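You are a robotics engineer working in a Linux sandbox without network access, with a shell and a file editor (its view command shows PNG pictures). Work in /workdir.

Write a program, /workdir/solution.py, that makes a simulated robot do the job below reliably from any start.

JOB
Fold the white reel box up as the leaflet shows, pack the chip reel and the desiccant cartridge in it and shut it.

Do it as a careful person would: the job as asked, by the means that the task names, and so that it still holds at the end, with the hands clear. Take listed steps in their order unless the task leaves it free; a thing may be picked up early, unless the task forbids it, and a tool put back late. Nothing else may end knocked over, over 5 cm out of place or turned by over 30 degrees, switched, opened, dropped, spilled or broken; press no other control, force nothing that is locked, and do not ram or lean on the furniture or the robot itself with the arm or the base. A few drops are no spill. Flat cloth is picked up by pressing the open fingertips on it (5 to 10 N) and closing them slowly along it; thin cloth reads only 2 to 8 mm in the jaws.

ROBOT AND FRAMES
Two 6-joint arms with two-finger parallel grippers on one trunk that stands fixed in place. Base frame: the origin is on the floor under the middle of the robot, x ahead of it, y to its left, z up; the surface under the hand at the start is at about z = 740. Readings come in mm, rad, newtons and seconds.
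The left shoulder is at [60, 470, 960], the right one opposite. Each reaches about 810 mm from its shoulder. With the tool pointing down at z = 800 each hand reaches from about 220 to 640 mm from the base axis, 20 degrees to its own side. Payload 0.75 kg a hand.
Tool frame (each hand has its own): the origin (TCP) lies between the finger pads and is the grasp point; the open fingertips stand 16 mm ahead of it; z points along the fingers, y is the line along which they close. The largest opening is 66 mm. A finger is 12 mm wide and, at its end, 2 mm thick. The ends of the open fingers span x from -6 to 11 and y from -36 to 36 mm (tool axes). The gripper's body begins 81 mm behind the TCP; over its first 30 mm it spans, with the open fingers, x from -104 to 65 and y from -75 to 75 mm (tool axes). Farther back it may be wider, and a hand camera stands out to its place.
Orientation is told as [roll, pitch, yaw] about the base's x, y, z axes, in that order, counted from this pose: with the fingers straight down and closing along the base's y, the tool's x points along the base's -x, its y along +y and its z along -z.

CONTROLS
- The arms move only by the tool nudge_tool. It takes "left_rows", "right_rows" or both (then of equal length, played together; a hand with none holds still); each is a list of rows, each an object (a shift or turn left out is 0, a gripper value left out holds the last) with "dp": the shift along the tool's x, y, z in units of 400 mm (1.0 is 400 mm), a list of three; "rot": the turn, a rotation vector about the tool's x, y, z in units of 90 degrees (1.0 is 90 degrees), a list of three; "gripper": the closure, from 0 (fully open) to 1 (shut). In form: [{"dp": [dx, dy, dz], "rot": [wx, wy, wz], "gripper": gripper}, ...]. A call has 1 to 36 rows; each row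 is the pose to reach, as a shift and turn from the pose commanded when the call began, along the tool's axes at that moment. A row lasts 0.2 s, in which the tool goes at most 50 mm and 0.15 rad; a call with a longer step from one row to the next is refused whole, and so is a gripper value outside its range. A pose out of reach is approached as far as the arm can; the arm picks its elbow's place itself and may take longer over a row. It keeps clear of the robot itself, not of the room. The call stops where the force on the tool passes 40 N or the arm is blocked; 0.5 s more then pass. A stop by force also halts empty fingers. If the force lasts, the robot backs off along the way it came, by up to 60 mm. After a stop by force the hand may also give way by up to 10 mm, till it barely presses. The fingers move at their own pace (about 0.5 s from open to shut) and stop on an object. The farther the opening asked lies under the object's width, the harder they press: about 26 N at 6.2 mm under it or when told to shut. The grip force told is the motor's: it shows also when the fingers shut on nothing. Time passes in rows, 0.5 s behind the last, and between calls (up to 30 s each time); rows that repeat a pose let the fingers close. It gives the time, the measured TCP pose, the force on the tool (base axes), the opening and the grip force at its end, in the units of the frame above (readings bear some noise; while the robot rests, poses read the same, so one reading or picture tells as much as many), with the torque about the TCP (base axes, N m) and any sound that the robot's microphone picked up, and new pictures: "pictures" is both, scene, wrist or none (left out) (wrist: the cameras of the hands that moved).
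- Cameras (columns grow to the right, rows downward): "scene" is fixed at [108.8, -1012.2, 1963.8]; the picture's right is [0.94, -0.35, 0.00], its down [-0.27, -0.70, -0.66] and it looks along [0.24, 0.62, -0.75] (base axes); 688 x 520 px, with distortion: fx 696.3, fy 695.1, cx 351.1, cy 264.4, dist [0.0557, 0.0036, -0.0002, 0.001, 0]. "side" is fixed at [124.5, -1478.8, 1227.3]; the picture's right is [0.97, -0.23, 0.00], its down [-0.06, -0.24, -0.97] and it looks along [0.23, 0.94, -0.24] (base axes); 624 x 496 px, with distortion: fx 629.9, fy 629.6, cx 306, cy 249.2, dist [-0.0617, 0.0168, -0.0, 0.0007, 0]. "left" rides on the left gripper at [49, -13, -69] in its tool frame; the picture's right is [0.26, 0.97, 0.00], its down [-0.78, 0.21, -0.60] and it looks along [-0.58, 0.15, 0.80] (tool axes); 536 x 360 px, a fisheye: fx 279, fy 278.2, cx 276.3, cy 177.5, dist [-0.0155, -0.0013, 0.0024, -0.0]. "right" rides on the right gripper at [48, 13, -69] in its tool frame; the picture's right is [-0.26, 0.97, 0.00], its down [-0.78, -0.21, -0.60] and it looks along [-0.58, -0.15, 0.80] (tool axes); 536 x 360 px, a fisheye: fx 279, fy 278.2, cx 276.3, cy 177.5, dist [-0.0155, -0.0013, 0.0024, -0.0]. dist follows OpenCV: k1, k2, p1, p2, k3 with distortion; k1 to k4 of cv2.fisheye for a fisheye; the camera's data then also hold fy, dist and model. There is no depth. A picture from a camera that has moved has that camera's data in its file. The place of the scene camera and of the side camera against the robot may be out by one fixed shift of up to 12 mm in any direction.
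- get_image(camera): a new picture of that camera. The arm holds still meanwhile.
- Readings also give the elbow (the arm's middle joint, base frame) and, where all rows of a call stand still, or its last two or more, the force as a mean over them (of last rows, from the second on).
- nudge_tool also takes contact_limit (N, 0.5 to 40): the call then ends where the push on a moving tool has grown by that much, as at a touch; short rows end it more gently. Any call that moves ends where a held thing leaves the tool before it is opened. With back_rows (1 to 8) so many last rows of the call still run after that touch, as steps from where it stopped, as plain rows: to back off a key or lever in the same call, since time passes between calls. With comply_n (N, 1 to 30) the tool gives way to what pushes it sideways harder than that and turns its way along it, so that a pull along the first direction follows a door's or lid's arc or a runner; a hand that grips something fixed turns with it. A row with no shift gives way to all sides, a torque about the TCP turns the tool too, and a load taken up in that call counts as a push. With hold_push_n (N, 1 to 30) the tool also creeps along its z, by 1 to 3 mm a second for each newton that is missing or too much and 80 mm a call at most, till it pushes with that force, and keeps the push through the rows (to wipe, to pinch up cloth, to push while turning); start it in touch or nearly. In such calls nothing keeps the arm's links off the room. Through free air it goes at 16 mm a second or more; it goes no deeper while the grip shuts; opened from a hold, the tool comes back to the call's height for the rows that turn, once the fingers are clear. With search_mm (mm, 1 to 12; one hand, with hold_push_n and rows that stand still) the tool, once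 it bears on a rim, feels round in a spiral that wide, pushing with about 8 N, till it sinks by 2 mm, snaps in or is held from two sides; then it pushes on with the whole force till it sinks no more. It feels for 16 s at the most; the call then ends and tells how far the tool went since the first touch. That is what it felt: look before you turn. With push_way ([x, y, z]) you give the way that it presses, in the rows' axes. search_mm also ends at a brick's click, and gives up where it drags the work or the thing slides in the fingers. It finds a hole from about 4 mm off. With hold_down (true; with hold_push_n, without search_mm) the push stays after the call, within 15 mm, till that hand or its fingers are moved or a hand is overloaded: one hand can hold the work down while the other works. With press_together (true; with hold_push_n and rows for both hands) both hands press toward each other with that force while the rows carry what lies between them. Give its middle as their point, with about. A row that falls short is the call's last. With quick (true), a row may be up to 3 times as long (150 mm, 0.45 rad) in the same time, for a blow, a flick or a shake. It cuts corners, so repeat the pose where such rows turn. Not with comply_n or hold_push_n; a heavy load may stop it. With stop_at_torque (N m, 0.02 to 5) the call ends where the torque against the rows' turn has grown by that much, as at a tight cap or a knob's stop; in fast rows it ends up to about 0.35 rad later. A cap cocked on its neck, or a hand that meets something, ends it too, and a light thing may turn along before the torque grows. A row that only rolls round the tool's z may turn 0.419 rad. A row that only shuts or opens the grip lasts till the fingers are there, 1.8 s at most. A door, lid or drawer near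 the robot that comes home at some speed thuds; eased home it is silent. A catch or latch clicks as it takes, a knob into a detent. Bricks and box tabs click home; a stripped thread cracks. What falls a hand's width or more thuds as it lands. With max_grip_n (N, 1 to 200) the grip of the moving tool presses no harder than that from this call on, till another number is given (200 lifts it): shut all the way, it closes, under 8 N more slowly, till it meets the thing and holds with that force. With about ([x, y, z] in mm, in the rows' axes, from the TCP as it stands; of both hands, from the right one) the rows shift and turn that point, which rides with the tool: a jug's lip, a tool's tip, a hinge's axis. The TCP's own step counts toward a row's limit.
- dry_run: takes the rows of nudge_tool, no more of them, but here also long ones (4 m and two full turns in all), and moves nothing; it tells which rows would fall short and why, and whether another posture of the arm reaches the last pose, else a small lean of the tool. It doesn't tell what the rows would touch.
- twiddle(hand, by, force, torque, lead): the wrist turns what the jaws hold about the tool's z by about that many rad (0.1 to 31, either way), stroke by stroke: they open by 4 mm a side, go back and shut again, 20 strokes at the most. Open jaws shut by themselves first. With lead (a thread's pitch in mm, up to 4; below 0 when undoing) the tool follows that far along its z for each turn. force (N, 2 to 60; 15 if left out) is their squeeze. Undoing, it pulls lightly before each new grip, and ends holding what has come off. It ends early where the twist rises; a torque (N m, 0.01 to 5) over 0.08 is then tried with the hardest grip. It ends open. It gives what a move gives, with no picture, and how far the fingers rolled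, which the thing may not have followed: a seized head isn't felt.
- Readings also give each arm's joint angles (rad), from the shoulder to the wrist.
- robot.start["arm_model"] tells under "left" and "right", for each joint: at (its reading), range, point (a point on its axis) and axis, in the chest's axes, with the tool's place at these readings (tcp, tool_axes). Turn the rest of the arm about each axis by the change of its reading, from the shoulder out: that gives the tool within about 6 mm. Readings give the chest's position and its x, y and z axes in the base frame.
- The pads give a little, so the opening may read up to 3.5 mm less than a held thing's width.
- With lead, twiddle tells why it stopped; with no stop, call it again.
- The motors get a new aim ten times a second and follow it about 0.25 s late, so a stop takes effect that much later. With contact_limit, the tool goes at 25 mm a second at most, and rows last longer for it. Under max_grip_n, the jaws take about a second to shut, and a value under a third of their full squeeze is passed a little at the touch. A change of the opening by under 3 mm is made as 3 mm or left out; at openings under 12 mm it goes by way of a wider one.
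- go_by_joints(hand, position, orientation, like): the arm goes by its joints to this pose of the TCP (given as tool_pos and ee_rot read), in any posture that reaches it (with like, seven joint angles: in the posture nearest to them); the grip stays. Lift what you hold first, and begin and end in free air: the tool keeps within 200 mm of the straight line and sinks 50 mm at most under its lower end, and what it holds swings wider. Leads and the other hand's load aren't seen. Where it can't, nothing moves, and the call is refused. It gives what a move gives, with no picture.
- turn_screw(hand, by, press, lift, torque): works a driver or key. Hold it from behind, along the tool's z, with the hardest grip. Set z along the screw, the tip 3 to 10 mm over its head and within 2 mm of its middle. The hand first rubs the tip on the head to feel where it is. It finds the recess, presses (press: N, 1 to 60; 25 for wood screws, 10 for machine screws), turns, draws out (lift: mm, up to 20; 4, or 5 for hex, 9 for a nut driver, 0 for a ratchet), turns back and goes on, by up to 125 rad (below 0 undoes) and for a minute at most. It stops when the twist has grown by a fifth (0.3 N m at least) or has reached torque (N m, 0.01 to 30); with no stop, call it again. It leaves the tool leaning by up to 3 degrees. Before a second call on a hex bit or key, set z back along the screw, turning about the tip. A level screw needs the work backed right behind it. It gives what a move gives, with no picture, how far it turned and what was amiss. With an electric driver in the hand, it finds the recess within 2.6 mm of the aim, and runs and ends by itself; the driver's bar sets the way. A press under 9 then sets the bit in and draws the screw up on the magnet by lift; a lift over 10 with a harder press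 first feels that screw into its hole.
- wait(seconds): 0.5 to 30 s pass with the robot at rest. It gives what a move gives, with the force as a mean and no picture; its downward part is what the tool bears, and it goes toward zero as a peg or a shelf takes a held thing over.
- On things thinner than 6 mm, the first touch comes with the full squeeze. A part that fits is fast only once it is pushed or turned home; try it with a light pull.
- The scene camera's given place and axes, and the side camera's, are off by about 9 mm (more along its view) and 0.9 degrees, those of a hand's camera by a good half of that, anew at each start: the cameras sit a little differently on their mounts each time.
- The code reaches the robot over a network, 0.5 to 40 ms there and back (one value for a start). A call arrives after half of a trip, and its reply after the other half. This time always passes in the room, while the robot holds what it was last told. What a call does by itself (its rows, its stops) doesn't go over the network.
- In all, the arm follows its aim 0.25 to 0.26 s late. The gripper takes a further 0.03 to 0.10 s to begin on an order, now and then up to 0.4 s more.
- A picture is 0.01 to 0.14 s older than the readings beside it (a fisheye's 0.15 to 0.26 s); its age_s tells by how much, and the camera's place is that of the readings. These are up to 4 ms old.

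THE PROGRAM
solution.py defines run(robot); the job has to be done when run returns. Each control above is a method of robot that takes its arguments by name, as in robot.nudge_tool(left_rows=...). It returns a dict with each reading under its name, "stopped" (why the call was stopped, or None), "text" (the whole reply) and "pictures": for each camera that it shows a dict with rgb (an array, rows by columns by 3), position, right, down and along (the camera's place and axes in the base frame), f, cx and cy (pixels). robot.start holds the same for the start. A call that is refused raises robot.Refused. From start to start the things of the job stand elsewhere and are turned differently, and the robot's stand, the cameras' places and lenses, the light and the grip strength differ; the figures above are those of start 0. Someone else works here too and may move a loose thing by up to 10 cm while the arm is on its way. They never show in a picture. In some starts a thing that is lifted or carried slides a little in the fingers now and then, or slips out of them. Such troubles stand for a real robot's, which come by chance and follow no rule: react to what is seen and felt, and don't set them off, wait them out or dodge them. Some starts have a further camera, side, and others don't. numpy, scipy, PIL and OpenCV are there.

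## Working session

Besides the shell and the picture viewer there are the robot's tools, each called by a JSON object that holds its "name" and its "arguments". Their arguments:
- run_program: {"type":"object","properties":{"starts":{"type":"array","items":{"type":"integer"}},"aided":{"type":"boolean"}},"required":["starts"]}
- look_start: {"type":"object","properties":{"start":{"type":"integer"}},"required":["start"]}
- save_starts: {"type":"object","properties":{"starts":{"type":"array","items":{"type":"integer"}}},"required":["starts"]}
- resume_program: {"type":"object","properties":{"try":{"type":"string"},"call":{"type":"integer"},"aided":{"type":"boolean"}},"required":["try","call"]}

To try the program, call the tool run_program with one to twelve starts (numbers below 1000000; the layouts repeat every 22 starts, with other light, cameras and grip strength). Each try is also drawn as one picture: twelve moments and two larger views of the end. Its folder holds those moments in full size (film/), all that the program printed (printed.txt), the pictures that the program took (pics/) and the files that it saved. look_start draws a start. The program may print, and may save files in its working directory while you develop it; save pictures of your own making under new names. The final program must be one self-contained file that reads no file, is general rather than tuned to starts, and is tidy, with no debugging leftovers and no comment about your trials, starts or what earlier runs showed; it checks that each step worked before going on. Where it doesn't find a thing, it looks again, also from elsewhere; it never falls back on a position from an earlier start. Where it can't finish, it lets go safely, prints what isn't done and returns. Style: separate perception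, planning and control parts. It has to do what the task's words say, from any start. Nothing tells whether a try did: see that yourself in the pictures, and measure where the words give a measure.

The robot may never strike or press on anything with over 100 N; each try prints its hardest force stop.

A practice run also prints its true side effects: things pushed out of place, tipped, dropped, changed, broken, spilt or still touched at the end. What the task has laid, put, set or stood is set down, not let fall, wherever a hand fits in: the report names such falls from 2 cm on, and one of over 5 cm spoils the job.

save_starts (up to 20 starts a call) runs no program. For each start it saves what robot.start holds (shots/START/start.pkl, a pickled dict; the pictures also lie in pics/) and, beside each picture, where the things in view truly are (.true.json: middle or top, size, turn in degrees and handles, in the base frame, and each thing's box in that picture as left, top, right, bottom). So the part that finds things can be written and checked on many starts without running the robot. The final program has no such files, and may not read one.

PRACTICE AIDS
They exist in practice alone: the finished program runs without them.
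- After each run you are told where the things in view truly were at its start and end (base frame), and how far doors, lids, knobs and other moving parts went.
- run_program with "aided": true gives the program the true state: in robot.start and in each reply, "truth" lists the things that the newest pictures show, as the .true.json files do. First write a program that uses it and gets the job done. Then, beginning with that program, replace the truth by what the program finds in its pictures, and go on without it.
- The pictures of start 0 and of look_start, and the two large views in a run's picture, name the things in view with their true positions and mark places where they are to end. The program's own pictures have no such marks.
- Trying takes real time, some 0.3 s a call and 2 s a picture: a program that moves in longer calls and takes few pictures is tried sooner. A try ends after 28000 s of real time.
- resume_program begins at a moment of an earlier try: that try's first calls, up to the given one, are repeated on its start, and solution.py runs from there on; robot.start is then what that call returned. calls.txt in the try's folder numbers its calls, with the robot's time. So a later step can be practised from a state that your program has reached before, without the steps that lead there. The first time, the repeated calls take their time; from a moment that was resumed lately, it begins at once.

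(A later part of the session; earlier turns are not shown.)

```bash
cd /workdir && cat src/g_job.py
```

```text
# ======================================================================================================
# Control: getting about, and looking
# ======================================================================================================

class Mover:
    """Both hands, and moves that keep clear of all that is known to be on the table."""

    def __init__(self, robot):
        self.estimate = Estimate()
        self.rig, self.planner = Rig(robot, self.estimate), Planner(self.estimate)

    @property
    def box(self):
        return self.estimate.box()

    @property
    def things(self):
        return self.planner.things

    def angle(self, name):
        return self.box.angles[name]

    def room(self, hand, load=None):
        return self.planner.room(hand, self.box).beside(self.rig.balls(other(hand)), load)

    def go(self, hand, aim, load=None):
        """Take a clear way through the air."""
        room = self.room(hand, load)
        goal, margin = room.kinematics.joints(aim.tcp, aim.R)
        if margin < -.03:
            raise Unreachable(f'the {hand} hand cannot reach')
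        self.rig.travel(hand, room.way(self.rig.arms[hand].q, goal, max(aim.gap, self.rig.aim(hand).gap)), aim)

    def withdraw(self, *hands):
        for hand in hands or HANDS:
            if np.linalg.norm(self.rig.aim(hand).tcp - rest_aim(hand).tcp) > 5:
                self.go(hand, rest_aim(hand))

    def lift_off(self, *hands, height=35.):
        for hand in hands:
            self.rig.let_up(hand)
        self.rig.move_both({hand: [self.rig.aim(hand).free().shifted(height * EZ)] for hand in hands})

    def let_go(self):
        """Bring the hands clear from wherever a step was broken off."""
        low = {hand: self.rig.actual(hand).free().but(gap=min(self.rig.width(hand) + 25, OPEN), hold=2)
               for hand in HANDS if self.rig.actual(hand).point[2] < TABLE + 220}
        while low:
            ways = [(hand, [aim.shifted(length * unit(EZ - back * aim.R[:, 2]), pace=10) for length in (25, 60)])
                    for hand, aim in low.items() for back in (1, 0, 9)]
            hand, way = max(ways, key=lambda way: self.room(way[0]).ease(way[1]))
            self.rig.let_up(hand)
            with suppress(Failure):
                self.rig.move(hand, low.pop(hand), *way)
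        for hand in 2 * HANDS:
            with suppress(Failure):
                self.withdraw(hand)


class Observer(Mover):
    """Keeps the estimate of the box and the sites of the things up to date."""

    def views(self, shots):
        return [(self.estimate.camera(shot)[0], shot.tones) for shot in shots]

    def shot_from(self, hand, aim):
        self.go(hand, aim)
        return self.rig.shot(hand)

    def survey(self, shift=0.):
        """Pictures of the whole table."""
        shots = []
        for hand in HANDS:
            shots += [self.shot_from(hand, aim.shifted(shift * EX)) for aim in survey_aims(hand)]
            self.withdraw(hand)
        return shots + [self.rig.shot('scene')]

    def find_box(self, nearby):
        """Look for the box, first near its last place if it has one; gives the pictures."""
        for shift in (0, 50, -40):
            shots = self.survey(shift)
            if locate_box(self.estimate, shots, self.views(shots), nearby and shift >= 0):
                return shots
        raise Failure('the box was not found')

    def find_things(self, names, shots):
        for name in names:
            for shift in (50, -40, None):
                site, shown = find_thing(self.views(shots), name, self.planner.blocks(name) + panel_blocks(self.box))
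                if shown.sum() > .6:
                    self.things[name] = site
                    break
                if shift is None:
                    raise Failure(f'the {name} was not found')
                shots = shots + self.survey(shift)

    def get_bearings(self):
        """Find everything, and learn the arms' errors from close looks at the blank."""
        for hand in HANDS:
            self.rig.synchronise(hand, 20)
            self.rig.shot(hand)
        self.withdraw()
        shots = self.find_box(nearby=False)
        self.find_things(('leaflet', 'reel'), shots)
        for hand in HANDS:
            for aim in self.planner.close_looks(self.box, hand):
                self.estimate.update(self.shot_from(hand, aim))
            self.withdraw(hand)
        self.find_things(('leaflet', 'reel', 'cartridge'), shots)
        self.planner.edge = find_table_edge(self.views(shots))
        return self.views(shots)

    def glance(self, hand):
        """Update the estimate from where a hand is; tells whether the box was seen."""
        return self.estimate.update(self.rig.shot(hand)) is not None

    def inspect(self, *names):
        """Measure the place of the box and the angles of some panels; gives the pictures."""
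        self.estimate.loosen_place(3, .02)
        for name, angle in self.box.angles.items():
            self.estimate.loosen_angle(name, 1.5 if abs(angle) > 4 else .5)
        shots, seen = [], False
        for hand, aim in self.planner.viewpoints(self.estimate.shapes(self.box)[0], ('base', *names)[-1]):
            with suppress(Unreachable):
                shots.append(self.shot_from(hand, aim))
                seen = self.estimate.update(shots[-1], .6, 50) or seen
            self.withdraw(hand)
            if seen and all(self.estimate.angle_spread(name) < 2.5 for name in names):
                break
        return shots if seen else self.find_box(nearby=True)

    def seen_in_box(self, shape, spread):
        """Where (u, v) a thing lies in the open box, if it does."""
        for _ in range(2):
            views = self.views(self.inspect())
            site, shown = fit_site(views, shape, self.box.site, spread)
            if shown.max() > .3:
                return self.box.local(vec(*site[:2], TABLE))[:2]
        return None


# ======================================================================================================
# Control: skills
# ======================================================================================================

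def front_shapes(*shapes):
    return [{'front': (front, 3), 'top': (top, 3), 'inner': (inner, 3)} for front, top, inner in shapes]


# What to expect of the hinges after some skills: angle and spread.
CURLED = front_shapes((9, 0, 0), (15, 5, 2), (25, 8, 2), (36, 12, 2), (47, 29, 2), (49, 42, 2))
BENT_OVER = front_shapes((49, 42, 2), (50, 50, 25), (51, 53, 62), (42, 55, 50))
TUCKED = {'front': (89.5, 1), 'top': (85, 1.5), 'inner': (94, 1.5), 'front ear+': (89.6, .5), 'front ear-': (89.6, .5), 'side+': (89.7, 1), 'side-': (89.7, 1)}
RAISED = [{'back': (back, 3), 'lid': (lid, 3)} for back, lid in ((35, 9), (26, 6), (44, 12), (35, 20), (35, 30), (18, 30), (1, 28), (2, 0))]
AJAR = {'back': (90.3, .7), 'lid': (72, 3), 'back ear+': (90, .5), 'back ear-': (90, .5)}
SHUT = {'back': (87.7, 1), 'lid': (94, 2), 'flap': (86, 1)}
SPRUNG = {'back': (68, 10), 'lid': (50, 12), 'flap': (50, 20)}


class Worker(Observer):
    """Each skill brings the box to where it can be done, does it, and tells the estimate what to expect."""

    def prepare(self, step):
        """Slide the box to where a step can be done, and plan it."""
        plan = self.planner.plan(self.box, step)
        for tried in range(4):
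            site = self.planner.site_for(self.box, step) if plan.ease < Planner.FAIR - .07 * tried else None
            if site is None:
                break
            self.slide_box(site)
            plan = self.planner.plan(self.box, step)
        return plan

    def begin(self, step, here=False):
        """Bring both hands to their starts and pin the box; gives the plan and the rest of the working hand's path."""
        for tried in range(4):
            plan = self.planner.plan(self.box, step) if here else self.prepare(step)
            if plan.ease < -.15:
                raise Unreachable('the hands cannot reach the box')
            planned, helper = self.box, other(plan.hand)
            if plan.helper:
                self.go(helper, plan.helper(planned)[0][0])
            self.go(plan.hand, plan.way.path(planned)[0][0].but(gap=OPEN))
            if (self.glance(plan.hand) or tried) and np.linalg.norm(self.box.origin - planned.origin) < 8:
                break
            self.withdraw(plan.hand, helper)
            self.inspect()
        else:
            raise Failure('the box does not keep still')
        if plan.way.pins:
            _, touch, (press,) = plan.helper(self.box)
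            self.rig.move(helper, *touch)
            self.rig.push(helper, press.force, -EZ)
            self.estimate.loosen_place(2, .012)
            self.glance(plan.hand)
        (start,), *stages = plan.way.path(self.box)
        if start.gap < OPEN:
            self.rig.move(plan.hand, start.but(hold=1))
        return plan, stages

    def end(self, plan):
        if plan.way.pins:
            self.lift_off(other(plan.hand))
        self.withdraw(plan.hand, other(plan.hand))

    def follow(self, hand, stages):
        for stage in stages:
            self.rig.move(hand, *stage)

    def slide_box(self, site):
        """Move the box toward a site, as far as one hold allows."""
        box, walls = self.box, tuple(name for name in WALLS if self.angle(name) > 72)
        for share in (1, .7, .45, .25):
            goal = box.site + share * (site - box.site)
            if walls and self.planner.plan(box, carry_step(walls, goal)).ease > .1:
                return self.carry(walls, goal)
            ease, paths = self.planner.drag(box, goal) if not walls or share < .5 else (-1, None)
            if ease > -.1:
                return self.drag(paths, goal)
        raise Unreachable('the box cannot be moved to where it is needed')

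    def carry(self, walls, site):
        plan, stages = self.begin(carry_step(walls, site), here=True)
        self.rig.move(plan.hand, *sum(stages, []))
        self.estimate.expect_place(*site, 5, .04)
        self.estimate.loosen_angle(plan.way['name'], 2.5)
        self.end(plan)
        self.inspect()

    def drag(self, paths, site):
        """Slide the blank over the table with both hands."""
        strokes = {hand: np.linalg.norm(path[-1].point - path[0].point) + 1 for hand, path in paths.items()}
        for hand, path in paths.items():
            self.go(hand, path[0].free().shifted(35 * EZ))
        self.rig.move_both({hand: [path[0].free().shifted(6 * EZ), path[0].but(force=-EZ, hold=1)] for hand, path in paths.items()})
        self.estimate.expect_place(*site, 10, .04)
        for i in range(1, len(paths['left'])):
            self.rig.move_both({hand: [path[i].but(pace=6 * strokes[hand] / max(strokes.values()))] for hand, path in paths.items()}, hold_push_n=1)
        self.rig.move_both({hand: [path[-1].shifted(4 * unit(path[-1].point - paths[other(hand)][-1].point), force=NO_FORCE)]
                            for hand, path in paths.items()})
        self.lift_off(*HANDS)
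        self.withdraw()
        self.inspect()

    def meet_edge(self, hand, edge):
        """Slide a fingertip along the table until it bears on an edge; gives how far that is from the plan."""
        way, table = unit(edge.force), self.rig.actual(hand).point[2]
        last, extra = self.rig.actual(hand).point, 0.
        for _ in range(6):
            self.rig.push(hand, edge.force + extra * way - (3 - extra / 2) * EZ, way)
            point = self.rig.actual(hand).point
            beyond, moved, last = (point - edge.point) @ way, (point - last) @ way, point
            if beyond > 6 or point[2] > table + 2.2:
                raise Failure('the fingertip went over the edge')
            if moved < .8:
                if beyond > -2 or extra > 3:
                    break
                extra += 2
        return way * beyond + EZ * (point - edge.point)[2]

    def roll(self, name):
        plan, (approach, (edge,), *strokes) = self.begin(roll_step(name))
        self.rig.move(plan.hand, *approach)
        shift = self.meet_edge(plan.hand, edge)
        self.estimate.expect_angle(name, 8, 5)
        self.follow(plan.hand, ([aim.shifted(shift) for aim in stroke] for stroke in strokes))
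        self.end(plan)

    def tilt(self, name):
        plan, stages = self.begin(tilt_step(name))
        self.estimate.loosen_angle(plan.way['name'], 3.5)
        self.estimate.expect_angle(name, 9, 5)
        self.follow(plan.hand, stages)
        self.end(plan)

    def fold(self, name, final, dwell=0):
        plan, (approach, *strokes, leave) = self.begin(fold_step(name, final))
        hand, crease = plan.hand, Crease.of(self.box, name, plan.way['along'])
        self.estimate.expect_angle(name, max(final - 58, self.angle(name)), 10)
        for ear in (ear for ear in HINGES if PANELS[ear][0] == name and final > 110):
            self.estimate.expect_angle(ear, self.angle(ear) - 15, 10)
        self.rig.move(hand, *approach, *strokes[0])
        with suppress(Stopped):
            for stroke in strokes[1:] + 3 * (final > 110) * [[strokes[-1][-1].but(hold=1)]]:
                if crease.angle(self.rig.actual(hand).point, 2) < final - 2:
                    self.rig.insist(hand, .75)
                    self.rig.move(hand, *stroke)
            if dwell:
                self.rig.wait(dwell)
        self.rig.let_up(hand)
        self.rig.move(hand, *leave)
        self.end(plan)

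    def turn_ear(self, name, final):
        plan, (*strokes, leave) = self.begin(ear_step(name, final))
        self.estimate.expect_angle(name, 84, 10)
        self.estimate.loosen_angle(PANELS[name][0], 3)
        self.follow(plan.hand, strokes)
        self.rig.wait(8)
        self.rig.move(plan.hand, *leave)
        self.end(plan)

    def curl(self):
        plan, stages = self.begin(front_step(curl_path, -2))
        self.estimate.outcomes = CURLED
        self.follow(plan.hand, stages)
        self.end(plan)

    def tuck(self):
        again = self.angle('inner') > 35
        plan, (over, down, pinch, leave) = self.begin(front_step(partial(tuck_path, again=again), 3))
        self.estimate.outcomes = BENT_OVER[2:] if again else CURLED[-2:]
        self.rig.move(plan.hand, *over)
        self.estimate.outcomes = TUCKED, *BENT_OVER
        self.rig.move(plan.hand, *down)
        self.lift_off(other(plan.hand))
        self.withdraw(other(plan.hand))
        self.estimate.loosen_place(3, .015)
        for _ in range(3):
            self.rig.move(plan.hand, *pinch)
            if self.rig.clicks >= 2:
                break
        self.rig.move(plan.hand, *leave)
        self.withdraw()

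    def seat_tabs(self):
        plan, stages = self.begin(seat_step())
        self.estimate.outcomes = TUCKED, *BENT_OVER[2:]
        self.follow(plan.hand, stages)
        self.end(plan)

    def raise_lid(self):
        plan, (*stages, leave) = self.begin(raise_step(flat=self.angle('back') + self.angle('lid') < 8))
        self.estimate.loosen_angle('flap', 5)
        self.estimate.outcomes = RAISED
        self.follow(plan.hand, stages)
        self.rig.wait(10)
        self.rig.move(plan.hand, *leave)
        self.end(plan)

    def nudge_reel(self, heading, off, goal):
        plan, stages = self.begin(nudge_step(heading, off, goal))
        self.follow(plan.hand, stages)
        self.end(plan)

    def take(self, name):
        """Pick a thing up from the table; gives the hand that holds it."""
        for _ in range(6):
            plan = self.planner.take(self.box, name)
            if plan.ease < -.15:
                raise Unreachable(f'the {name} is out of reach')
            hand, expected = plan.hand, self.things[name]
            views = self.views([self.shot_from(hand, plan.way.path(expected)[0][0])])
            site, shown = fit_site(views, SHAPES[name], expected, vec(6, 6, .1))
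            if shown[0] < .3:
                self.withdraw(hand)
                self.find_things([name], self.survey())
                continue
            self.things[name] = site
            _, grip, lift = plan.way.path(site)
            self.follow(hand, (grip, lift))
            if self.holds(hand, name):
                del self.things[name]
                if name == 'reel':
                    self.things['holder'] = site
                return hand
            self.let_go()
            self.find_things([name], self.survey())
        raise Failure(f'the {name} could not be picked up')

    def holds(self, hand, name):
        return abs(self.rig.width(hand) - {'reel': REEL_WIDTH, 'cartridge': 2 * CARTRIDGE[1]}[name]) < 6

    def lay(self, hand, name, path):
        (above,), *stages = path
        self.go(hand, above, name)
        if not self.holds(hand, name):
            raise Failure(f'the {name} slipped out of the fingers')
        self.follow(hand, stages)

    def close_lid(self):
        plan, (block, clear, *_) = self.begin(shut_step())
        front, rear = plan.hand, other(plan.hand)
        _, over, down, off = plan.helper(self.box)
        self.rig.move(front, *block)
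        self.rig.move(rear, *over)
        self.rig.move(front, *clear)
        self.estimate.loosen_place(2, .015)
        self.estimate.expect(AJAR)
        self.estimate.outcomes = SHUT, SPRUNG
        self.glance(front)
        *_, push, draw, release, press, leave = plan.way.path(self.box)
        self.rig.move(front, *push)
        self.rig.move(rear, *down)
        self.follow(front, (draw, release))
        self.rig.move(front, *press)
        self.rig.move(rear, *off)
        self.rig.wait(15)
        self.rig.move(front, *leave)
        self.estimate.expect(SHUT)
        self.end(plan)


# ======================================================================================================
# The job
# ======================================================================================================

class Job(Worker):
    """The steps in the leaflet's order; each is measured, and repeated if it has not worked."""

    def attempt(self, what, skill, panels):
        """Try a skill, and look at what it has done."""
        try:
            skill()
        except Failure as trouble:
            print(f'{what}: {trouble}')
            self.let_go()
            self.estimate.loosen_place(8, .05)
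        self.inspect(*panels)

    def achieve(self, what, done, skill, panels, tries=5):
        for _ in range(tries):
            if not done():
                self.attempt(what, skill, panels)
        if not done():
            raise Failure(f'{what} did not work')

    def stand_up(self, name, least, final, dwell):
        """Bend a panel a little so that a fingertip fits under it, then fold it over so far that it springs back upright."""
        finals = [final]

        def skill():
            if self.angle(name) < 5:
                return self.tilt(name) if max(map(self.angle, WALLS)) > 72 else self.roll(name)
            if self.angle(name) > least - 25:
                finals.append(min(finals[-1] + max(least - self.angle(name), 1), 165))
            self.fold(name, finals[-1], dwell)

        self.achieve(f'folding {name}', lambda: self.angle(name) >= least, skill, [name], 7)

    def clear_space(self, views):
        """Put the cartridge aside if it lies where the blank needs to turn."""
        site = self.planner.parking(self.box, lambda points: bare_mat(views, points))
        if site is not None:
            hand = self.take('cartridge')
            self.lay(hand, 'cartridge', self.planner.set_down(self.box, hand, site))
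            self.things['cartridge'] = site
            self.withdraw()

    def fold_sides(self):
        for name in self.planner.order_of_sides(self.box):
            self.stand_up(name, 88, 151, 18)

    def fold_ears(self, names=EARS, least=83.5):
        for name in names:
            finals = iter((147, 151, 153, 155, 155))
            self.achieve(f'folding {name}', lambda: self.angle(name) >= least, lambda: self.turn_ear(name, next(finals)), [name])

    def fold_front(self):
        """Roll the front in over the ears, and press it till both tabs have clicked into their slots."""
        panels = ['front', 'top', 'inner']

        def stands():
            return self.angle('front') > 84 and self.angle('top') + self.angle('inner') > 165

        def skill():
            if self.angle('front') < 5:
                return self.tilt('front')
            if self.angle('front') < 35:
                return self.curl()
            if not stands():
                self.rig.clicks = 0
                for side in WALLS[:2]:
                    if self.angle(side) < 88:
                        self.fold(side, 97)
            self.tuck()
            self.inspect(*panels)
            if stands():
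                self.seat_tabs()

        self.achieve('rolling the front wall in', lambda: stands() and self.rig.clicks >= 2, skill, panels, 8)

    def fold_lid(self):
        for name, least, final, dwell in (('wing+', 85.5, 149, 12), ('wing-', 85.5, 149, 12), ('flap', 52, 124, 0)):
            self.stand_up(name, least, final, dwell)

    def fold_back(self):
        """An ear that has sprung out keeps the back wall down; if the lid has bent instead, that wall needs a first bend of its own."""
        def skill():
            for ear in EARS[:2]:
                self.estimate.loosen_angle(ear, 7)
                self.inspect(ear)
            self.fold_ears(EARS[:2], 82.5)
            if self.angle('lid') > 15:
                self.tilt('back')
                self.inspect('back', 'lid')
            self.raise_lid()

        self.achieve('raising the back wall', lambda: self.angle('back') > 20, skill, ['back', 'lid'], 4)

    def pack(self, name):
        step = lay_step(name, self.planner.take(self.box, name).hand)
        self.prepare(step)
        hand = self.take(name)
        self.lay(hand, name, self.planner.plan(self.box, replace(step, hands=(hand,))).way.path(self.box))
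        self.withdraw()

    def pack_reel(self):
        """Lay the reel in, and centre it between the places where the wings will come down."""
        self.pack('reel')
        goal = vec(.37 * (max(self.angle('wing-'), 90) - max(self.angle('wing+'), 90)), 4)
        for _ in range(4):
            place = self.seen_in_box(SHAPES['lying reel'].raised(CARD), vec(10, 10, .01))
            if place is None:
                raise Failure('the reel does not lie in the box')
            if abs(place - goal).max() < 5.5:
                return
            heading = max((45, 135, 225, 315), key=lambda heading: (place - goal) @ polar(1, heading))
            with suppress(Unreachable):
                self.nudge_reel(heading, place @ polar(1, heading), goal @ polar(1, heading))

    def pack_cartridge(self):
        self.pack('cartridge')
        if self.seen_in_box(SHAPES['cartridge'].raised(CARD + REEL_WIDTH), vec(12, 12, .9)) is None:
            raise Failure('the cartridge does not lie in the box')

    def shut(self):
        self.achieve('shutting the lid', lambda: self.angle('back') + self.angle('lid') > 174, self.close_lid, ['lid'])

    def steps(self):
        return {'find the things': lambda: self.clear_space(self.get_bearings()), 'fold the sides up': self.fold_sides,
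                'fold the ears in': self.fold_ears, 'roll the front wall in': self.fold_front, 'fold the wings and the flap': self.fold_lid,
                'raise the back wall': self.fold_back, 'pack the reel': self.pack_reel, 'pack the cartridge': self.pack_cartridge,
                'shut the box': self.shut}


def run(robot):
    job = Job(robot)
    for done, step in enumerate(job.steps().values()):
        try:
            step()
        except (Failure, robot.Refused) as trouble:
            print(f'Stopped, since {trouble}. Not done: {", ".join(list(job.steps())[done:])}.')
            with suppress(Failure, robot.Refused):
                job.let_go()
            return
    print('The box is folded, packed and shut.')
```

```bash
cd /workdir && cat src/e_plan2.py
```

```text
# ======================================================================================================
# Planning: the paths of the folds. A path is a list of stages, each a list of aims; it starts in free air.
# ======================================================================================================

NO_FORCE = np.zeros(3)


@dataclass
class Crease:
    """A place on the crease of a panel whose parent lies on the table."""
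    hinge: np.ndarray
    out: np.ndarray
    length: float

    @classmethod
    def of(cls, box, name, along):
        _, point, out, outline = PANELS[name]
        point = vec(*point) + along * vec(*out)[::-1] ** 2
        return cls(box.at(*point, CARD / 2), box.way(*out), ((outline - point) @ out).max())

    def at(self, radius, degrees, behind=0.):
        """A point in the plane of the panel when it is folded so far, or some way behind that plane."""
        return self.hinge + self.radial(degrees) * radius - self.normal(degrees) * behind

    def radial(self, degrees):
        c, s = polar(1, degrees)
        return self.out * c + EZ * s

    def normal(self, degrees):
        return self.radial(degrees + 90)

    def angle(self, point, behind=0.):
        """How far the panel is folded when a point lies some way behind it."""
        x, z = (point - self.hinge) @ self.out, (point - self.hinge)[2]
        return np.degrees(np.arctan2(z, x) % (2 * np.pi) + np.arcsin(min(behind / np.hypot(x, z), 1)))

    def hand(self, finger, lean, swing):
        """A pad facing the panel's edge, leaning under it and swung along it; also the finger's lower corner."""
        R = turn(np.cross(EZ, self.out), lean) @ turn(self.out, swing) @ hand_axes(-EZ, finger * self.out)
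        corner = -1 if R[2, 0] > 0 else 1
        toe = np.degrees(np.arcsin(corner * R[:, 0] @ self.out)) + 5
        return turn(EZ, toe * np.sign(np.cross(self.out, corner * R[:, 0])[2])) @ R, fingertip(finger, corner=corner)


def crease_moment(degrees, rest=0.):
    """About what it takes to hold a long crease at an angle, in N mm."""
    return np.interp(degrees, (18, 60, 125, 165), (140, 200, 310, 520)) * np.clip((degrees - rest) / (18 + rest / 2), 0, 1)


def roll_path(box, name, along, finger, swing, span, top, push, lean=12.):
    """Catch the edge of a side or the front with a pad and lift it, so that the blank bends at a crease some span away."""
    crease = Crease.of(box, name, along)
    if name == 'front':
        crease.length = FRONT_EDGE - WALL_V
    axis = Crease(crease.at(crease.length - span, 0), crease.out, span)
    edge = Aim(crease.at(crease.length, 0) - CARD / 2 * EZ, *crease.hand(finger, lean, swing), force=-push * crease.out, pace=4)
    beside = edge.shifted(5 * crease.out, force=NO_FORCE)

    def lifted(degrees, pace):
        force = axis.normal(degrees) * min(1, .4 + degrees / 30) * (.3 + 185 / span) - axis.radial(degrees) * (push + min(degrees / 10, 2))
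        return edge.but(point=axis.at(axis.length - degrees / 14, degrees, CARD / 2), force=force, pace=pace)

    hover = beside.shifted(30 * EZ, pace=30)
    return [[hover], [beside.shifted(6 * EZ, pace=30), beside.but(force=-3 * EZ)], [edge],
            [lifted(1, 1.5), lifted(3, 3), *(lifted(a, 8) for a in np.linspace(8, top, 5))],
            [*(lifted(a, 14).but(force=-3 * crease.out) for a in np.linspace(top, 2, 5)[1:]), beside.shifted(8 * (crease.out + EZ), pace=8), hover]]


def wall_grip(box, name, along, finger, swing):
    crease = Crease.of(box, name, along)
    R = turn(crease.out, swing) @ hand_axes(-EZ, finger * crease.out)
    return Aim(crease.at(crease.length - 15, 90) - 3.2 * crease.out * (name == 'front'), R, vec(TIP_X, 0, 2), 40, pace=20)


def tilt_path(box, name, along, finger, swing, pinned, top, share):
    """Take an upright wall and tip the box about the crease of a pinned panel; the hand turns by a share of that."""
    crease, (axis, centre) = Crease.of(box, name, along), box.hinges[pinned]
    grip = wall_grip(box, name, along, finger, swing)
    knee = crease.hinge if share == 1 else box.at(0, (WALL_V + LID_V) / 2, CARD / 2)

    def tipped(degrees):
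        held = turn(axis, -degrees * share)
        return grip.but(point=centre + turn(axis, -degrees) @ (knee - centre) + held @ (grip.point - knee),
                        R=held @ grip.R, gap=0, pace=16)

    up = [tipped(a) for a in np.linspace(0, top, 5)]
    return [[grip.shifted(50 * EZ, gap=OPEN)], [grip, up[0].but(hold=3)], up[1:],
            [*up[-2::-1], grip.but(hold=2), grip.shifted(50 * EZ, gap=OPEN)]]


def fold_path(box, name, along, finger, swing, final, lean=12.):
    """Put a pad under the raised edge of a panel, and push the panel up and over."""
    crease, rest = Crease.of(box, name, along), max(box.angles[name], 7.)
    (R, tip), slope, radius = crease.hand(finger, lean, swing), 85.5 - lean, crease.length - 11

    def pushed(degrees):
        moment = crease_moment(degrees, rest) * (1 if 'side' in name else .7)
        if degrees >= slope:
            return Aim(crease.at(radius, degrees, 2), R, tip, force=crease.normal(degrees) * moment / radius, pace=7)
        edge, down = crease.at(crease.length, degrees, CARD / 2), -crease.radial(slope)
        point = edge + down * min(np.interp(degrees, (10, 45), (9, 12)), (edge[2] - TABLE - 1) / -down[2])
        preload = 4 * np.cos(np.radians(degrees)) * crease.radial(degrees)
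        return Aim(point, R, tip, force=crease.normal(degrees) * moment / crease.length - preload, pace=6)

    first = pushed(rest).but(pace=4)
    beside = first.shifted(10 * crease.out, force=NO_FORCE)
    hover = beside.shifted(EZ * (crease.at(crease.length, rest)[2] + 25 - beside.point[2]), pace=30)
    marks = [rest, *(a for a in (95, 120, 137) if rest + 10 < a < final - 6), final]
    strokes = [[pushed(a) for a in np.linspace(low, high, 2 + int((high - low) / 14))[1:]] for low, high in zip(marks, marks[1:])]
    back = [pushed(a).but(force=NO_FORCE, pace=14) for a in np.linspace(final, np.clip(final - 80, 65, 75), 5)[1:]]
    return [[hover], [beside.shifted(6 * EZ, pace=30), beside, first], *strokes, [*back, back[-1].shifted(50 * EZ, pace=25)]]


def ear_path(box, name, heading, lean, finger, final):
    """Take an ear loosely between the fingers and twist it in. Twisting ahead of it, and sliding toward its crease,
    holds the side out, so that the ear's lower edge stays off the card."""
    side, (_, v), (_, out), outline = PANELS[name]
    along, u = box.R @ attitude(heading, lean)[:, 2], np.sign(outline[0][0]) * (SIDE_U + 46)

    def forked(degrees, lead, wall=86., gap=5 + lean / 4.5, pace=9):
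        radius = np.interp(degrees, (45, 100, 135), (38, 29, 36))
        normal = box.folded({side: wall, name: degrees + lead}).frames[name][0][:, 2]
        point = box.folded({side: wall, name: degrees}).at(u, v + out * radius, CARD / 2, name)
        return Aim(point, hand_axes(along, finger * normal), vec(TIP_X, 0, 2), gap, pace=pace)

    rest = min(box.angles[name], 80)
    astride = forked(rest, 0, box.angles[side], 30, 20)
    arc = [forked(a, np.interp(a, (35, 80), (22, 6))) for a in np.linspace(rest + 3, final, 10)]
    back = [forked(a, 0, 89, pace=14) for a in np.linspace(final, 80, 4)[1:]]
    return [[astride.shifted(40 * EZ)], [astride, forked(rest, 0).but(hold=2), *arc[:6]], arc[6:],
            [*back, back[-1].but(gap=30, hold=1), back[-1].shifted(40 * EZ, gap=30, pace=20)]]


def front_shape(box, wall, bend):
    """The front with its wall at an angle and its two upper creases bent by so much on average."""
    inner = np.interp(bend, (0, 15, 55, 90), (0, 12, 42, 88))
    return box.folded({'front': wall, 'top': 2 * bend - inner, 'inner': inner})


def curl_path(box, finger, swing, lean=12.):
    """Put a pad under the raised edge of the front, and raise it till the wall stands and its top bends."""
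    out, edge = box.way(0, -1), box.at(0, -FRONT_EDGE, 0, 'inner')
    R, tip = Crease.of(box, 'front', 0).hand(finger, lean, swing)
    first = Aim(edge - min(edge[2] - TABLE - 3, 10) * EZ, R, tip, pace=5)
    beside = first.shifted(10 * out)

    def raised(wall, bend, under, force):
        return Aim(front_shape(box, wall, bend).at(0, -FRONT_EDGE, 1, 'inner') - under * EZ, R, tip, force=-force * out, pace=6)

    def curled(wall, bend, force):
        shape = front_shape(box, wall, bend)
        return Aim(shape.at(0, -207, 0, 'inner'), R, tip, force=force * shape.frames['inner'][0][:, 2], pace=7)

    curl = [first.but(force=-3 * out), raised(20, 4, 10, 3), raised(33, 7, 11, 3), raised(46, 8, 12, 2.5),
            curled(66, 9, 2), curled(88, 10, 2.4), curled(91, 25, 4), curled(91, 38, 5)]
    back = [aim.but(force=NO_FORCE, pace=15) for aim in curl[-2:2:-1]]
    return [[beside.shifted(35 * EZ, pace=30)], [beside.but(pace=15), *curl], [*back, back[-1].shifted(60 * EZ, pace=25)]]


def tuck_path(box, finger, swing, again):
    """Bring the inner wall over the ears: by pushing on it, or, if it has been bent over before, by standing the front wall up.
    Pinch the double wall low down, so that the tabs scrape over the floor, and rock the hand, which draws them into their slots."""
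    inward, crease = box.way(0, 1), Crease.of(box, 'front', 0)

    def hand(lean):
        return turn(box.way(1, 0), lean) @ turn(inward, swing) @ hand_axes(-EZ, finger * inward)

    def pushed(wall, top, inner, radius, force, pace=6, lean=25, pinch=True):
        shape = box.folded({'front': wall, 'top': top, 'inner': inner})
        point, normal = shape.at(0, -169.2 - radius, -1, 'inner'), shape.frames['inner'][0][:, 2]
        gap = (box.local(point)[1] + WALL_V + 4) / np.cos(np.radians(lean)) - force * (normal @ -inward) / 4 if pinch else 40
        return Aim(point, hand(lean), fingertip(finger, gap), gap, force * (normal[2] * EZ if pinch else normal), pace)

    def propped(wall, force):
        return Aim(crease.at(43, wall, CARD / 2), hand(42), fingertip(-finger, 46), 46, force * crease.normal(wall), 6)

    def astride(gap, height, lean=0, press=0, hold=0):
        return Aim(box.at(0, -WALL_V - CARD / 2 + max(gap, 9.5) / 2, height), hand(lean), fingertip(), gap, -press * EZ, 6, hold)

    over = [propped(40, 0), propped(55, 1), propped(72, 3), propped(88, 5)] if again else \
        [pushed(*shape, pinch=False) for shape in ((50, 28, 12, 24, 1), (72, 34, 12, 20, 2.5), (88, 45, 16, 14, 8, 4),
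                                                   (89, 68, 20, 12, 11, 1.2), (89, 92, 22, 13, 12, 1.2))] + [pushed(88, 92, 30, 20, 10, 3)]
    down = [pushed(88, 90, 42, 27, 9), pushed(88, 90, 54, 30, 9, lean=20), pushed(88, 90, 62, 32, 9, lean=14)]
    beside = over[0].shifted(-35 * inward, force=NO_FORCE, pace=20)
    return [[beside.shifted(40 * EZ, pace=30)], [beside, *over],
            [*down, astride(36, 22, press=5), astride(36, 7, press=6, hold=2), astride(22, 7, press=4, hold=2)],
            [astride(22, 7, press=2, hold=2), astride(0, 7, press=2, hold=4), *(astride(0, 6.5, lean) for lean in (-4, -8, -12, -16, -16, -16, -8, 0))],
            [astride(30, 9, hold=3), astride(30, 90).but(pace=20)]]


def seat_path(box, finger, lean):
    """Press on the top of the double wall with both fingertips, to drive its tabs home."""
    R = turn(box.way(1, 0), lean) @ hand_axes(-EZ, finger * box.way(1, 0))
    top = Aim(box.at(0, -INNER_FACE - 3, WALL + CARD), R, fingertip(), pace=4)
    return [[top.shifted(40 * EZ, pace=30)], [top.shifted(6 * EZ, pace=15), top.but(force=-14 * EZ, hold=3)], [top, top.shifted(40 * EZ, pace=20)]]


def raise_path(box, along, finger, swing, flat):
    """Lift a flat lid by its flap, which leaves a gap under it; from there push it up with shut jaws till the back wall stands."""
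    def hand(lean):
        closing = box.way(0, *polar(1, -lean))
        return turn(closing, swing) @ hand_axes(np.cross(closing, box.way(1, 0)), finger * closing)

    def held(back, gap=0, pull=2, hold=0):
        flap = box.angles['flap'] - back / 3
        shape = box.folded({'back': back, 'lid': back / 12, 'flap': flap})
        return Aim(shape.at(along, FLAP_V + 30, CARD / 2, 'flap'), hand(90 - flap - back), vec(TIP_X, 0, 2), gap,
                   pull * shape.frames['back'][0][:, 1], 20, hold)

    def lifted(back, lid, force=1., pace=14):
        shape, lean = box.folded({'back': back, 'lid': lid}), np.interp(back + lid, (5, 20, 124), (48, 60, 62))
        point = shape.at(along, FLAP_V, 0, 'lid') - box.way(0, *polar(28, max(back + lid, 111 - lean)))
        point[2] = max(point[2], TABLE + 3)
        return Aim(point, hand(lean), gap=0, force=force * shape.frames['lid'][0][:, 2], pace=pace)

    astride, let_go, under = held(0, 30, 0), held(8, 34, 0, 2), lifted(4, 0, 0, 8)
    arc = [lifted(*step) for step in ((8, 1), (16, 3), (30, 6), (48, 9), (68, 11), (88, 13), (90, 24))]
    down = [lifted(*step, 0, 20) for step in ((80, 16), (55, 10), (28, 6))]
    by_flap = [[astride.shifted(-45 * astride.R[:, 2])], [astride, held(0, 0, 0, 3), held(8), held(22), held(35), held(48, hold=10)],
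               [held(35), held(22), held(8, 0, 0), let_go, let_go.shifted(-45 * let_go.R[:, 2])]]
    from_below = [[under.shifted(box.way(0, 60, 50), pace=20)], [under.shifted(box.way(0, 35, 3), pace=20), under, *arc],
                  [*down, down[-1].shifted(box.way(0, 70, 45), pace=25)]]
    return by_flap + from_below if flat else from_below


def shut_path(box, finger, swing):
    """Push the lid over close to its hinge, till it is ajar and the other finger stands behind the back wall."""
    def pushed(back, lid, radius, force):
        shape = box.folded({'back': back, 'lid': lid})
        closing = box.way(0, *polar(1, np.interp(back + lid, (50, 110, 120, 162), (105, 116, 124, 154))))
        R = turn(closing, swing) @ hand_axes(np.cross(box.way(1, 0), closing), finger * closing)
        return Aim(shape.at(0, LID_V + radius, -1, 'lid'), R, fingertip(finger), force=force * shape.frames['lid'][0][:, 2], pace=9)

    back, lid = box.angles['back'], box.angles['lid']
    behind = pushed(back, lid, 165, 0).shifted(box.way(0, 70, 20), pace=25)
    arc = [pushed(*step) for step in ((back, lid, 165, 0), (65, lid + 2, 130, 1), (88, lid + 6, 80, 2), (90, 34, 56, 2.5),
                                      (90, 48, 56, 2.5), (90, 60, 57, 2.5), (90, 72, 61, 2))]
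    down = arc[-1].shifted(box.way(0, -2, -13), force=box.way(0, -1, -6), pace=3, hold=1)
    return [[behind], arc, [down], [arc[-1].free().shifted(box.way(0, 15, 50))]]


def flap_path(box, lean):
    """Keep the box from sliding while the lid comes over; push the flap in and draw it down behind the front wall; press the lid home."""
    def at(v, z, lean=lean, push=0, down=0, pace=20, hold=0):
        return Aim(box.at(0, v, z), box.R @ attitude(90, lean), fingertip(corner=-1), 50, box.way(0, push, -down), pace, hold)

    def pushed(flap):
        point = box.local(box.folded({'back': back, 'lid': lid, 'flap': flap}).at(0, FLAP_V + 31, 0, 'flap'))
        return at(*point[1:], push=(flap - rest) / 7, pace=3)

    (back, lid), rest = (box.angles['back'], box.angles['lid']) if box.angles['lid'] > 60 else (90, 72), box.angles['flap']
    first, home = pushed(rest), at(-75, WALL + 2).but(tip=fingertip(corner=1), force=-6 * EZ, pace=5, hold=2)
    return [[at(-140, 60, 42)], [at(-123, 36, 42), at(-WALL_V - 3, 36, 42, pace=4, hold=1)], [at(-155, 38, 42), at(-165, 95).but(gap=OPEN, hold=2)],
            [first.shifted(box.way(0, -14, 2), pace=15), first, *map(pushed, np.linspace(rest, 100, 5)[1:])],
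            [at(-96, 57, push=6.5, down=2, pace=3, hold=1)],
            [at(-104, 58, push=2, down=2, pace=2), at(-125, 63, pace=8), at(-165, 95).but(gap=OPEN, hold=2)],
            [at(-150, 125), home.free().shifted(65 * EZ), home.shifted(35 * EZ, force=-2 * EZ, pace=15), home], [home.free().shifted(50 * EZ, pace=10)]]


def carry_path(box, name, along, finger, swing, site):
    """Take an upright wall and slide the box to another site."""
    grips = [wall_grip(box.placed(*between), name, along, finger, swing) for between in np.linspace(box.site, site, 7)]
    return [[grips[0].shifted(50 * EZ, gap=OPEN)], [grips[0], grips[0].but(gap=0, hold=3)],
            [*(grip.shifted(2 * EZ, gap=0, pace=16) for grip in grips), grips[-1].but(gap=0, hold=1)],
            [grips[-1].but(hold=2), grips[-1].shifted(50 * EZ, gap=OPEN)]]


def pressing_tip(R, gap):
    """The point of the hand that presses on the table, and the opening: both fingertips if they are level, else the lower one."""
    level = abs(R[..., 2, 1]) < .05
    tip = fingertip() + np.where(level[..., None], -np.sign(R[..., 2, :1]) * TIP_HALF_WIDTH * EX, -np.sign(R[..., 2, 1:2]) * (OPEN + 3) / 2 * EY)
    return tip, np.where(level, gap, OPEN)


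def press_aim(point, R, force, gap):
    """A single fingertip presses more lightly."""
    tip, gap = pressing_tip(R, gap)
    return Aim(point, R, tip, float(gap), force * (min(1, 7 / -force[2]) if tip[1] else 1), 4)


def pin_path(box, spot, R, force, gap):
    press = press_aim(box.at(*spot, CARD), R, box.way(*force), gap)
    return [[press.free().shifted(35 * EZ)], [press.free().shifted(6 * EZ), press.but(force=-5 * EZ, hold=1)], [press]]


def drag_path(track, R):
    """Slide a fingertip lightly over the table."""
    ahead = np.gradient(track, axis=0)
    return [press_aim(point, R, 2 * way / max(np.linalg.norm(way), 4) - EZ, 0) for point, way in zip(track, ahead)]


def take_reel_path(site, slant, finger):
    """Grip the standing reel by its rim, some degrees from the top, and lift it out of its holder."""
    normal = about_z(site[2]) @ EY
    outward = turn(normal, slant) @ EZ
    grip = Aim(vec(*site[:2], REEL_HEIGHT) + (REEL_RADIUS - BITE) * outward, hand_axes(-outward, finger * normal), pace=15)
    return [[grip.shifted(75 * outward, pace=30)], [grip, grip.but(gap=0, hold=4)],
            [grip.shifted(12 * EZ, gap=0, pace=6), grip.shifted(75 * EZ, gap=0)]]


def lay_reel_path(box, heading, finger):
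    """From over a corner, stand the reel's far edge on the floor, and let its near edge down on the lower finger."""
    ahead = box.way(*polar(1, heading))

    def hand(lean):
        along = np.sin(np.radians(lean)) * ahead - np.cos(np.radians(lean)) * EZ
        return hand_axes(along, -finger * (EZ + ahead))

    def lowered(foot, slope, lean, gap, depth=BITE, pace=10):
        run, rise = polar(2 * REEL_RADIUS, slope)
        return Aim(box.at(0, 2, CARD + rise) + (foot - run) * ahead, hand(lean), fingertip(finger, gap) - depth * EZ, gap, pace=pace)

    standing = lowered(76, 40, 50, REEL_WIDTH).but(gap=0)
    arc = [lowered(*step) for step in ((77, 37, 50, 26), (79, 33, 48, 34), (81, 29, 45, 44), (83, 25, 41, 55), (86, 21, 36, OPEN), (89, 14, 30, OPEN))]
    last = lowered(89, 6, 24, OPEN, 0, 3).shifted(-5 * ahead, hold=1)
    return [[standing.shifted(95 * EZ - 12 * ahead, pace=30)], [standing.shifted(25 * EZ - 4 * ahead, pace=15), standing.but(pace=5, hold=1)],
            arc, [last], [last.shifted(30 * EZ, pace=10), last.shifted(90 * EZ, pace=30)]]


def nudge_reel_path(box, heading, finger, off, goal):
    """From a corner of the box, push the lying reel from so far off the middle (toward that corner) to a goal."""
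    out = box.way(*polar(1, heading))
    R = hand_axes(.25 * out - EZ, finger * np.cross(EZ, out))
    start, end = (Aim(box.at(0, 0, CARD + 9) + (REEL_RADIUS + 10 + extra) * out, R, gap=0, pace=4) for extra in (min(off + 5, 16), goal))
    return [[start.shifted(70 * EZ, pace=30)], [start.but(pace=12), end.but(force=-1.5 * out, hold=2)],
            [end.shifted(4 * out), end.shifted(70 * EZ, pace=20)]]


def cartridge_grip(centre, R, finger, lean):
    """The jaws across the width of the desiccant cartridge."""
    return Aim(centre - 2 * EZ, turn(R[:, 1], lean) @ hand_axes(-EZ, finger * R[:, 1]), fingertip() - 2 * EZ, pace=15)


def take_cartridge_path(site, finger, lean):
    grip = cartridge_grip(vec(*site[:2], TABLE + CARTRIDGE[2]), about_z(site[2]), finger, lean)
    return [[grip.shifted(70 * EZ, pace=30)], [grip, grip.but(gap=0, hold=4)], [grip.shifted(10 * EZ, gap=0, pace=6), grip.shifted(70 * EZ, gap=0)]]


def put_cartridge_path(place, R, finger, lean):
    grip = cartridge_grip(place + CARTRIDGE[2] * EZ, R, finger, lean).but(gap=0)
    return [[grip.shifted(90 * EZ, pace=30)], [grip.shifted(12 * EZ), grip.but(force=-2 * EZ, pace=4, hold=1)],
            [grip.but(gap=OPEN, hold=3), grip.shifted(90 * EZ, gap=OPEN, pace=20, hold=1)]]


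def lay_cartridge_path(box, heading, finger, lean):
    return put_cartridge_path(box.at(0, 0, CARD + REEL_WIDTH), box.R @ turn(EZ, heading), finger, lean)
```

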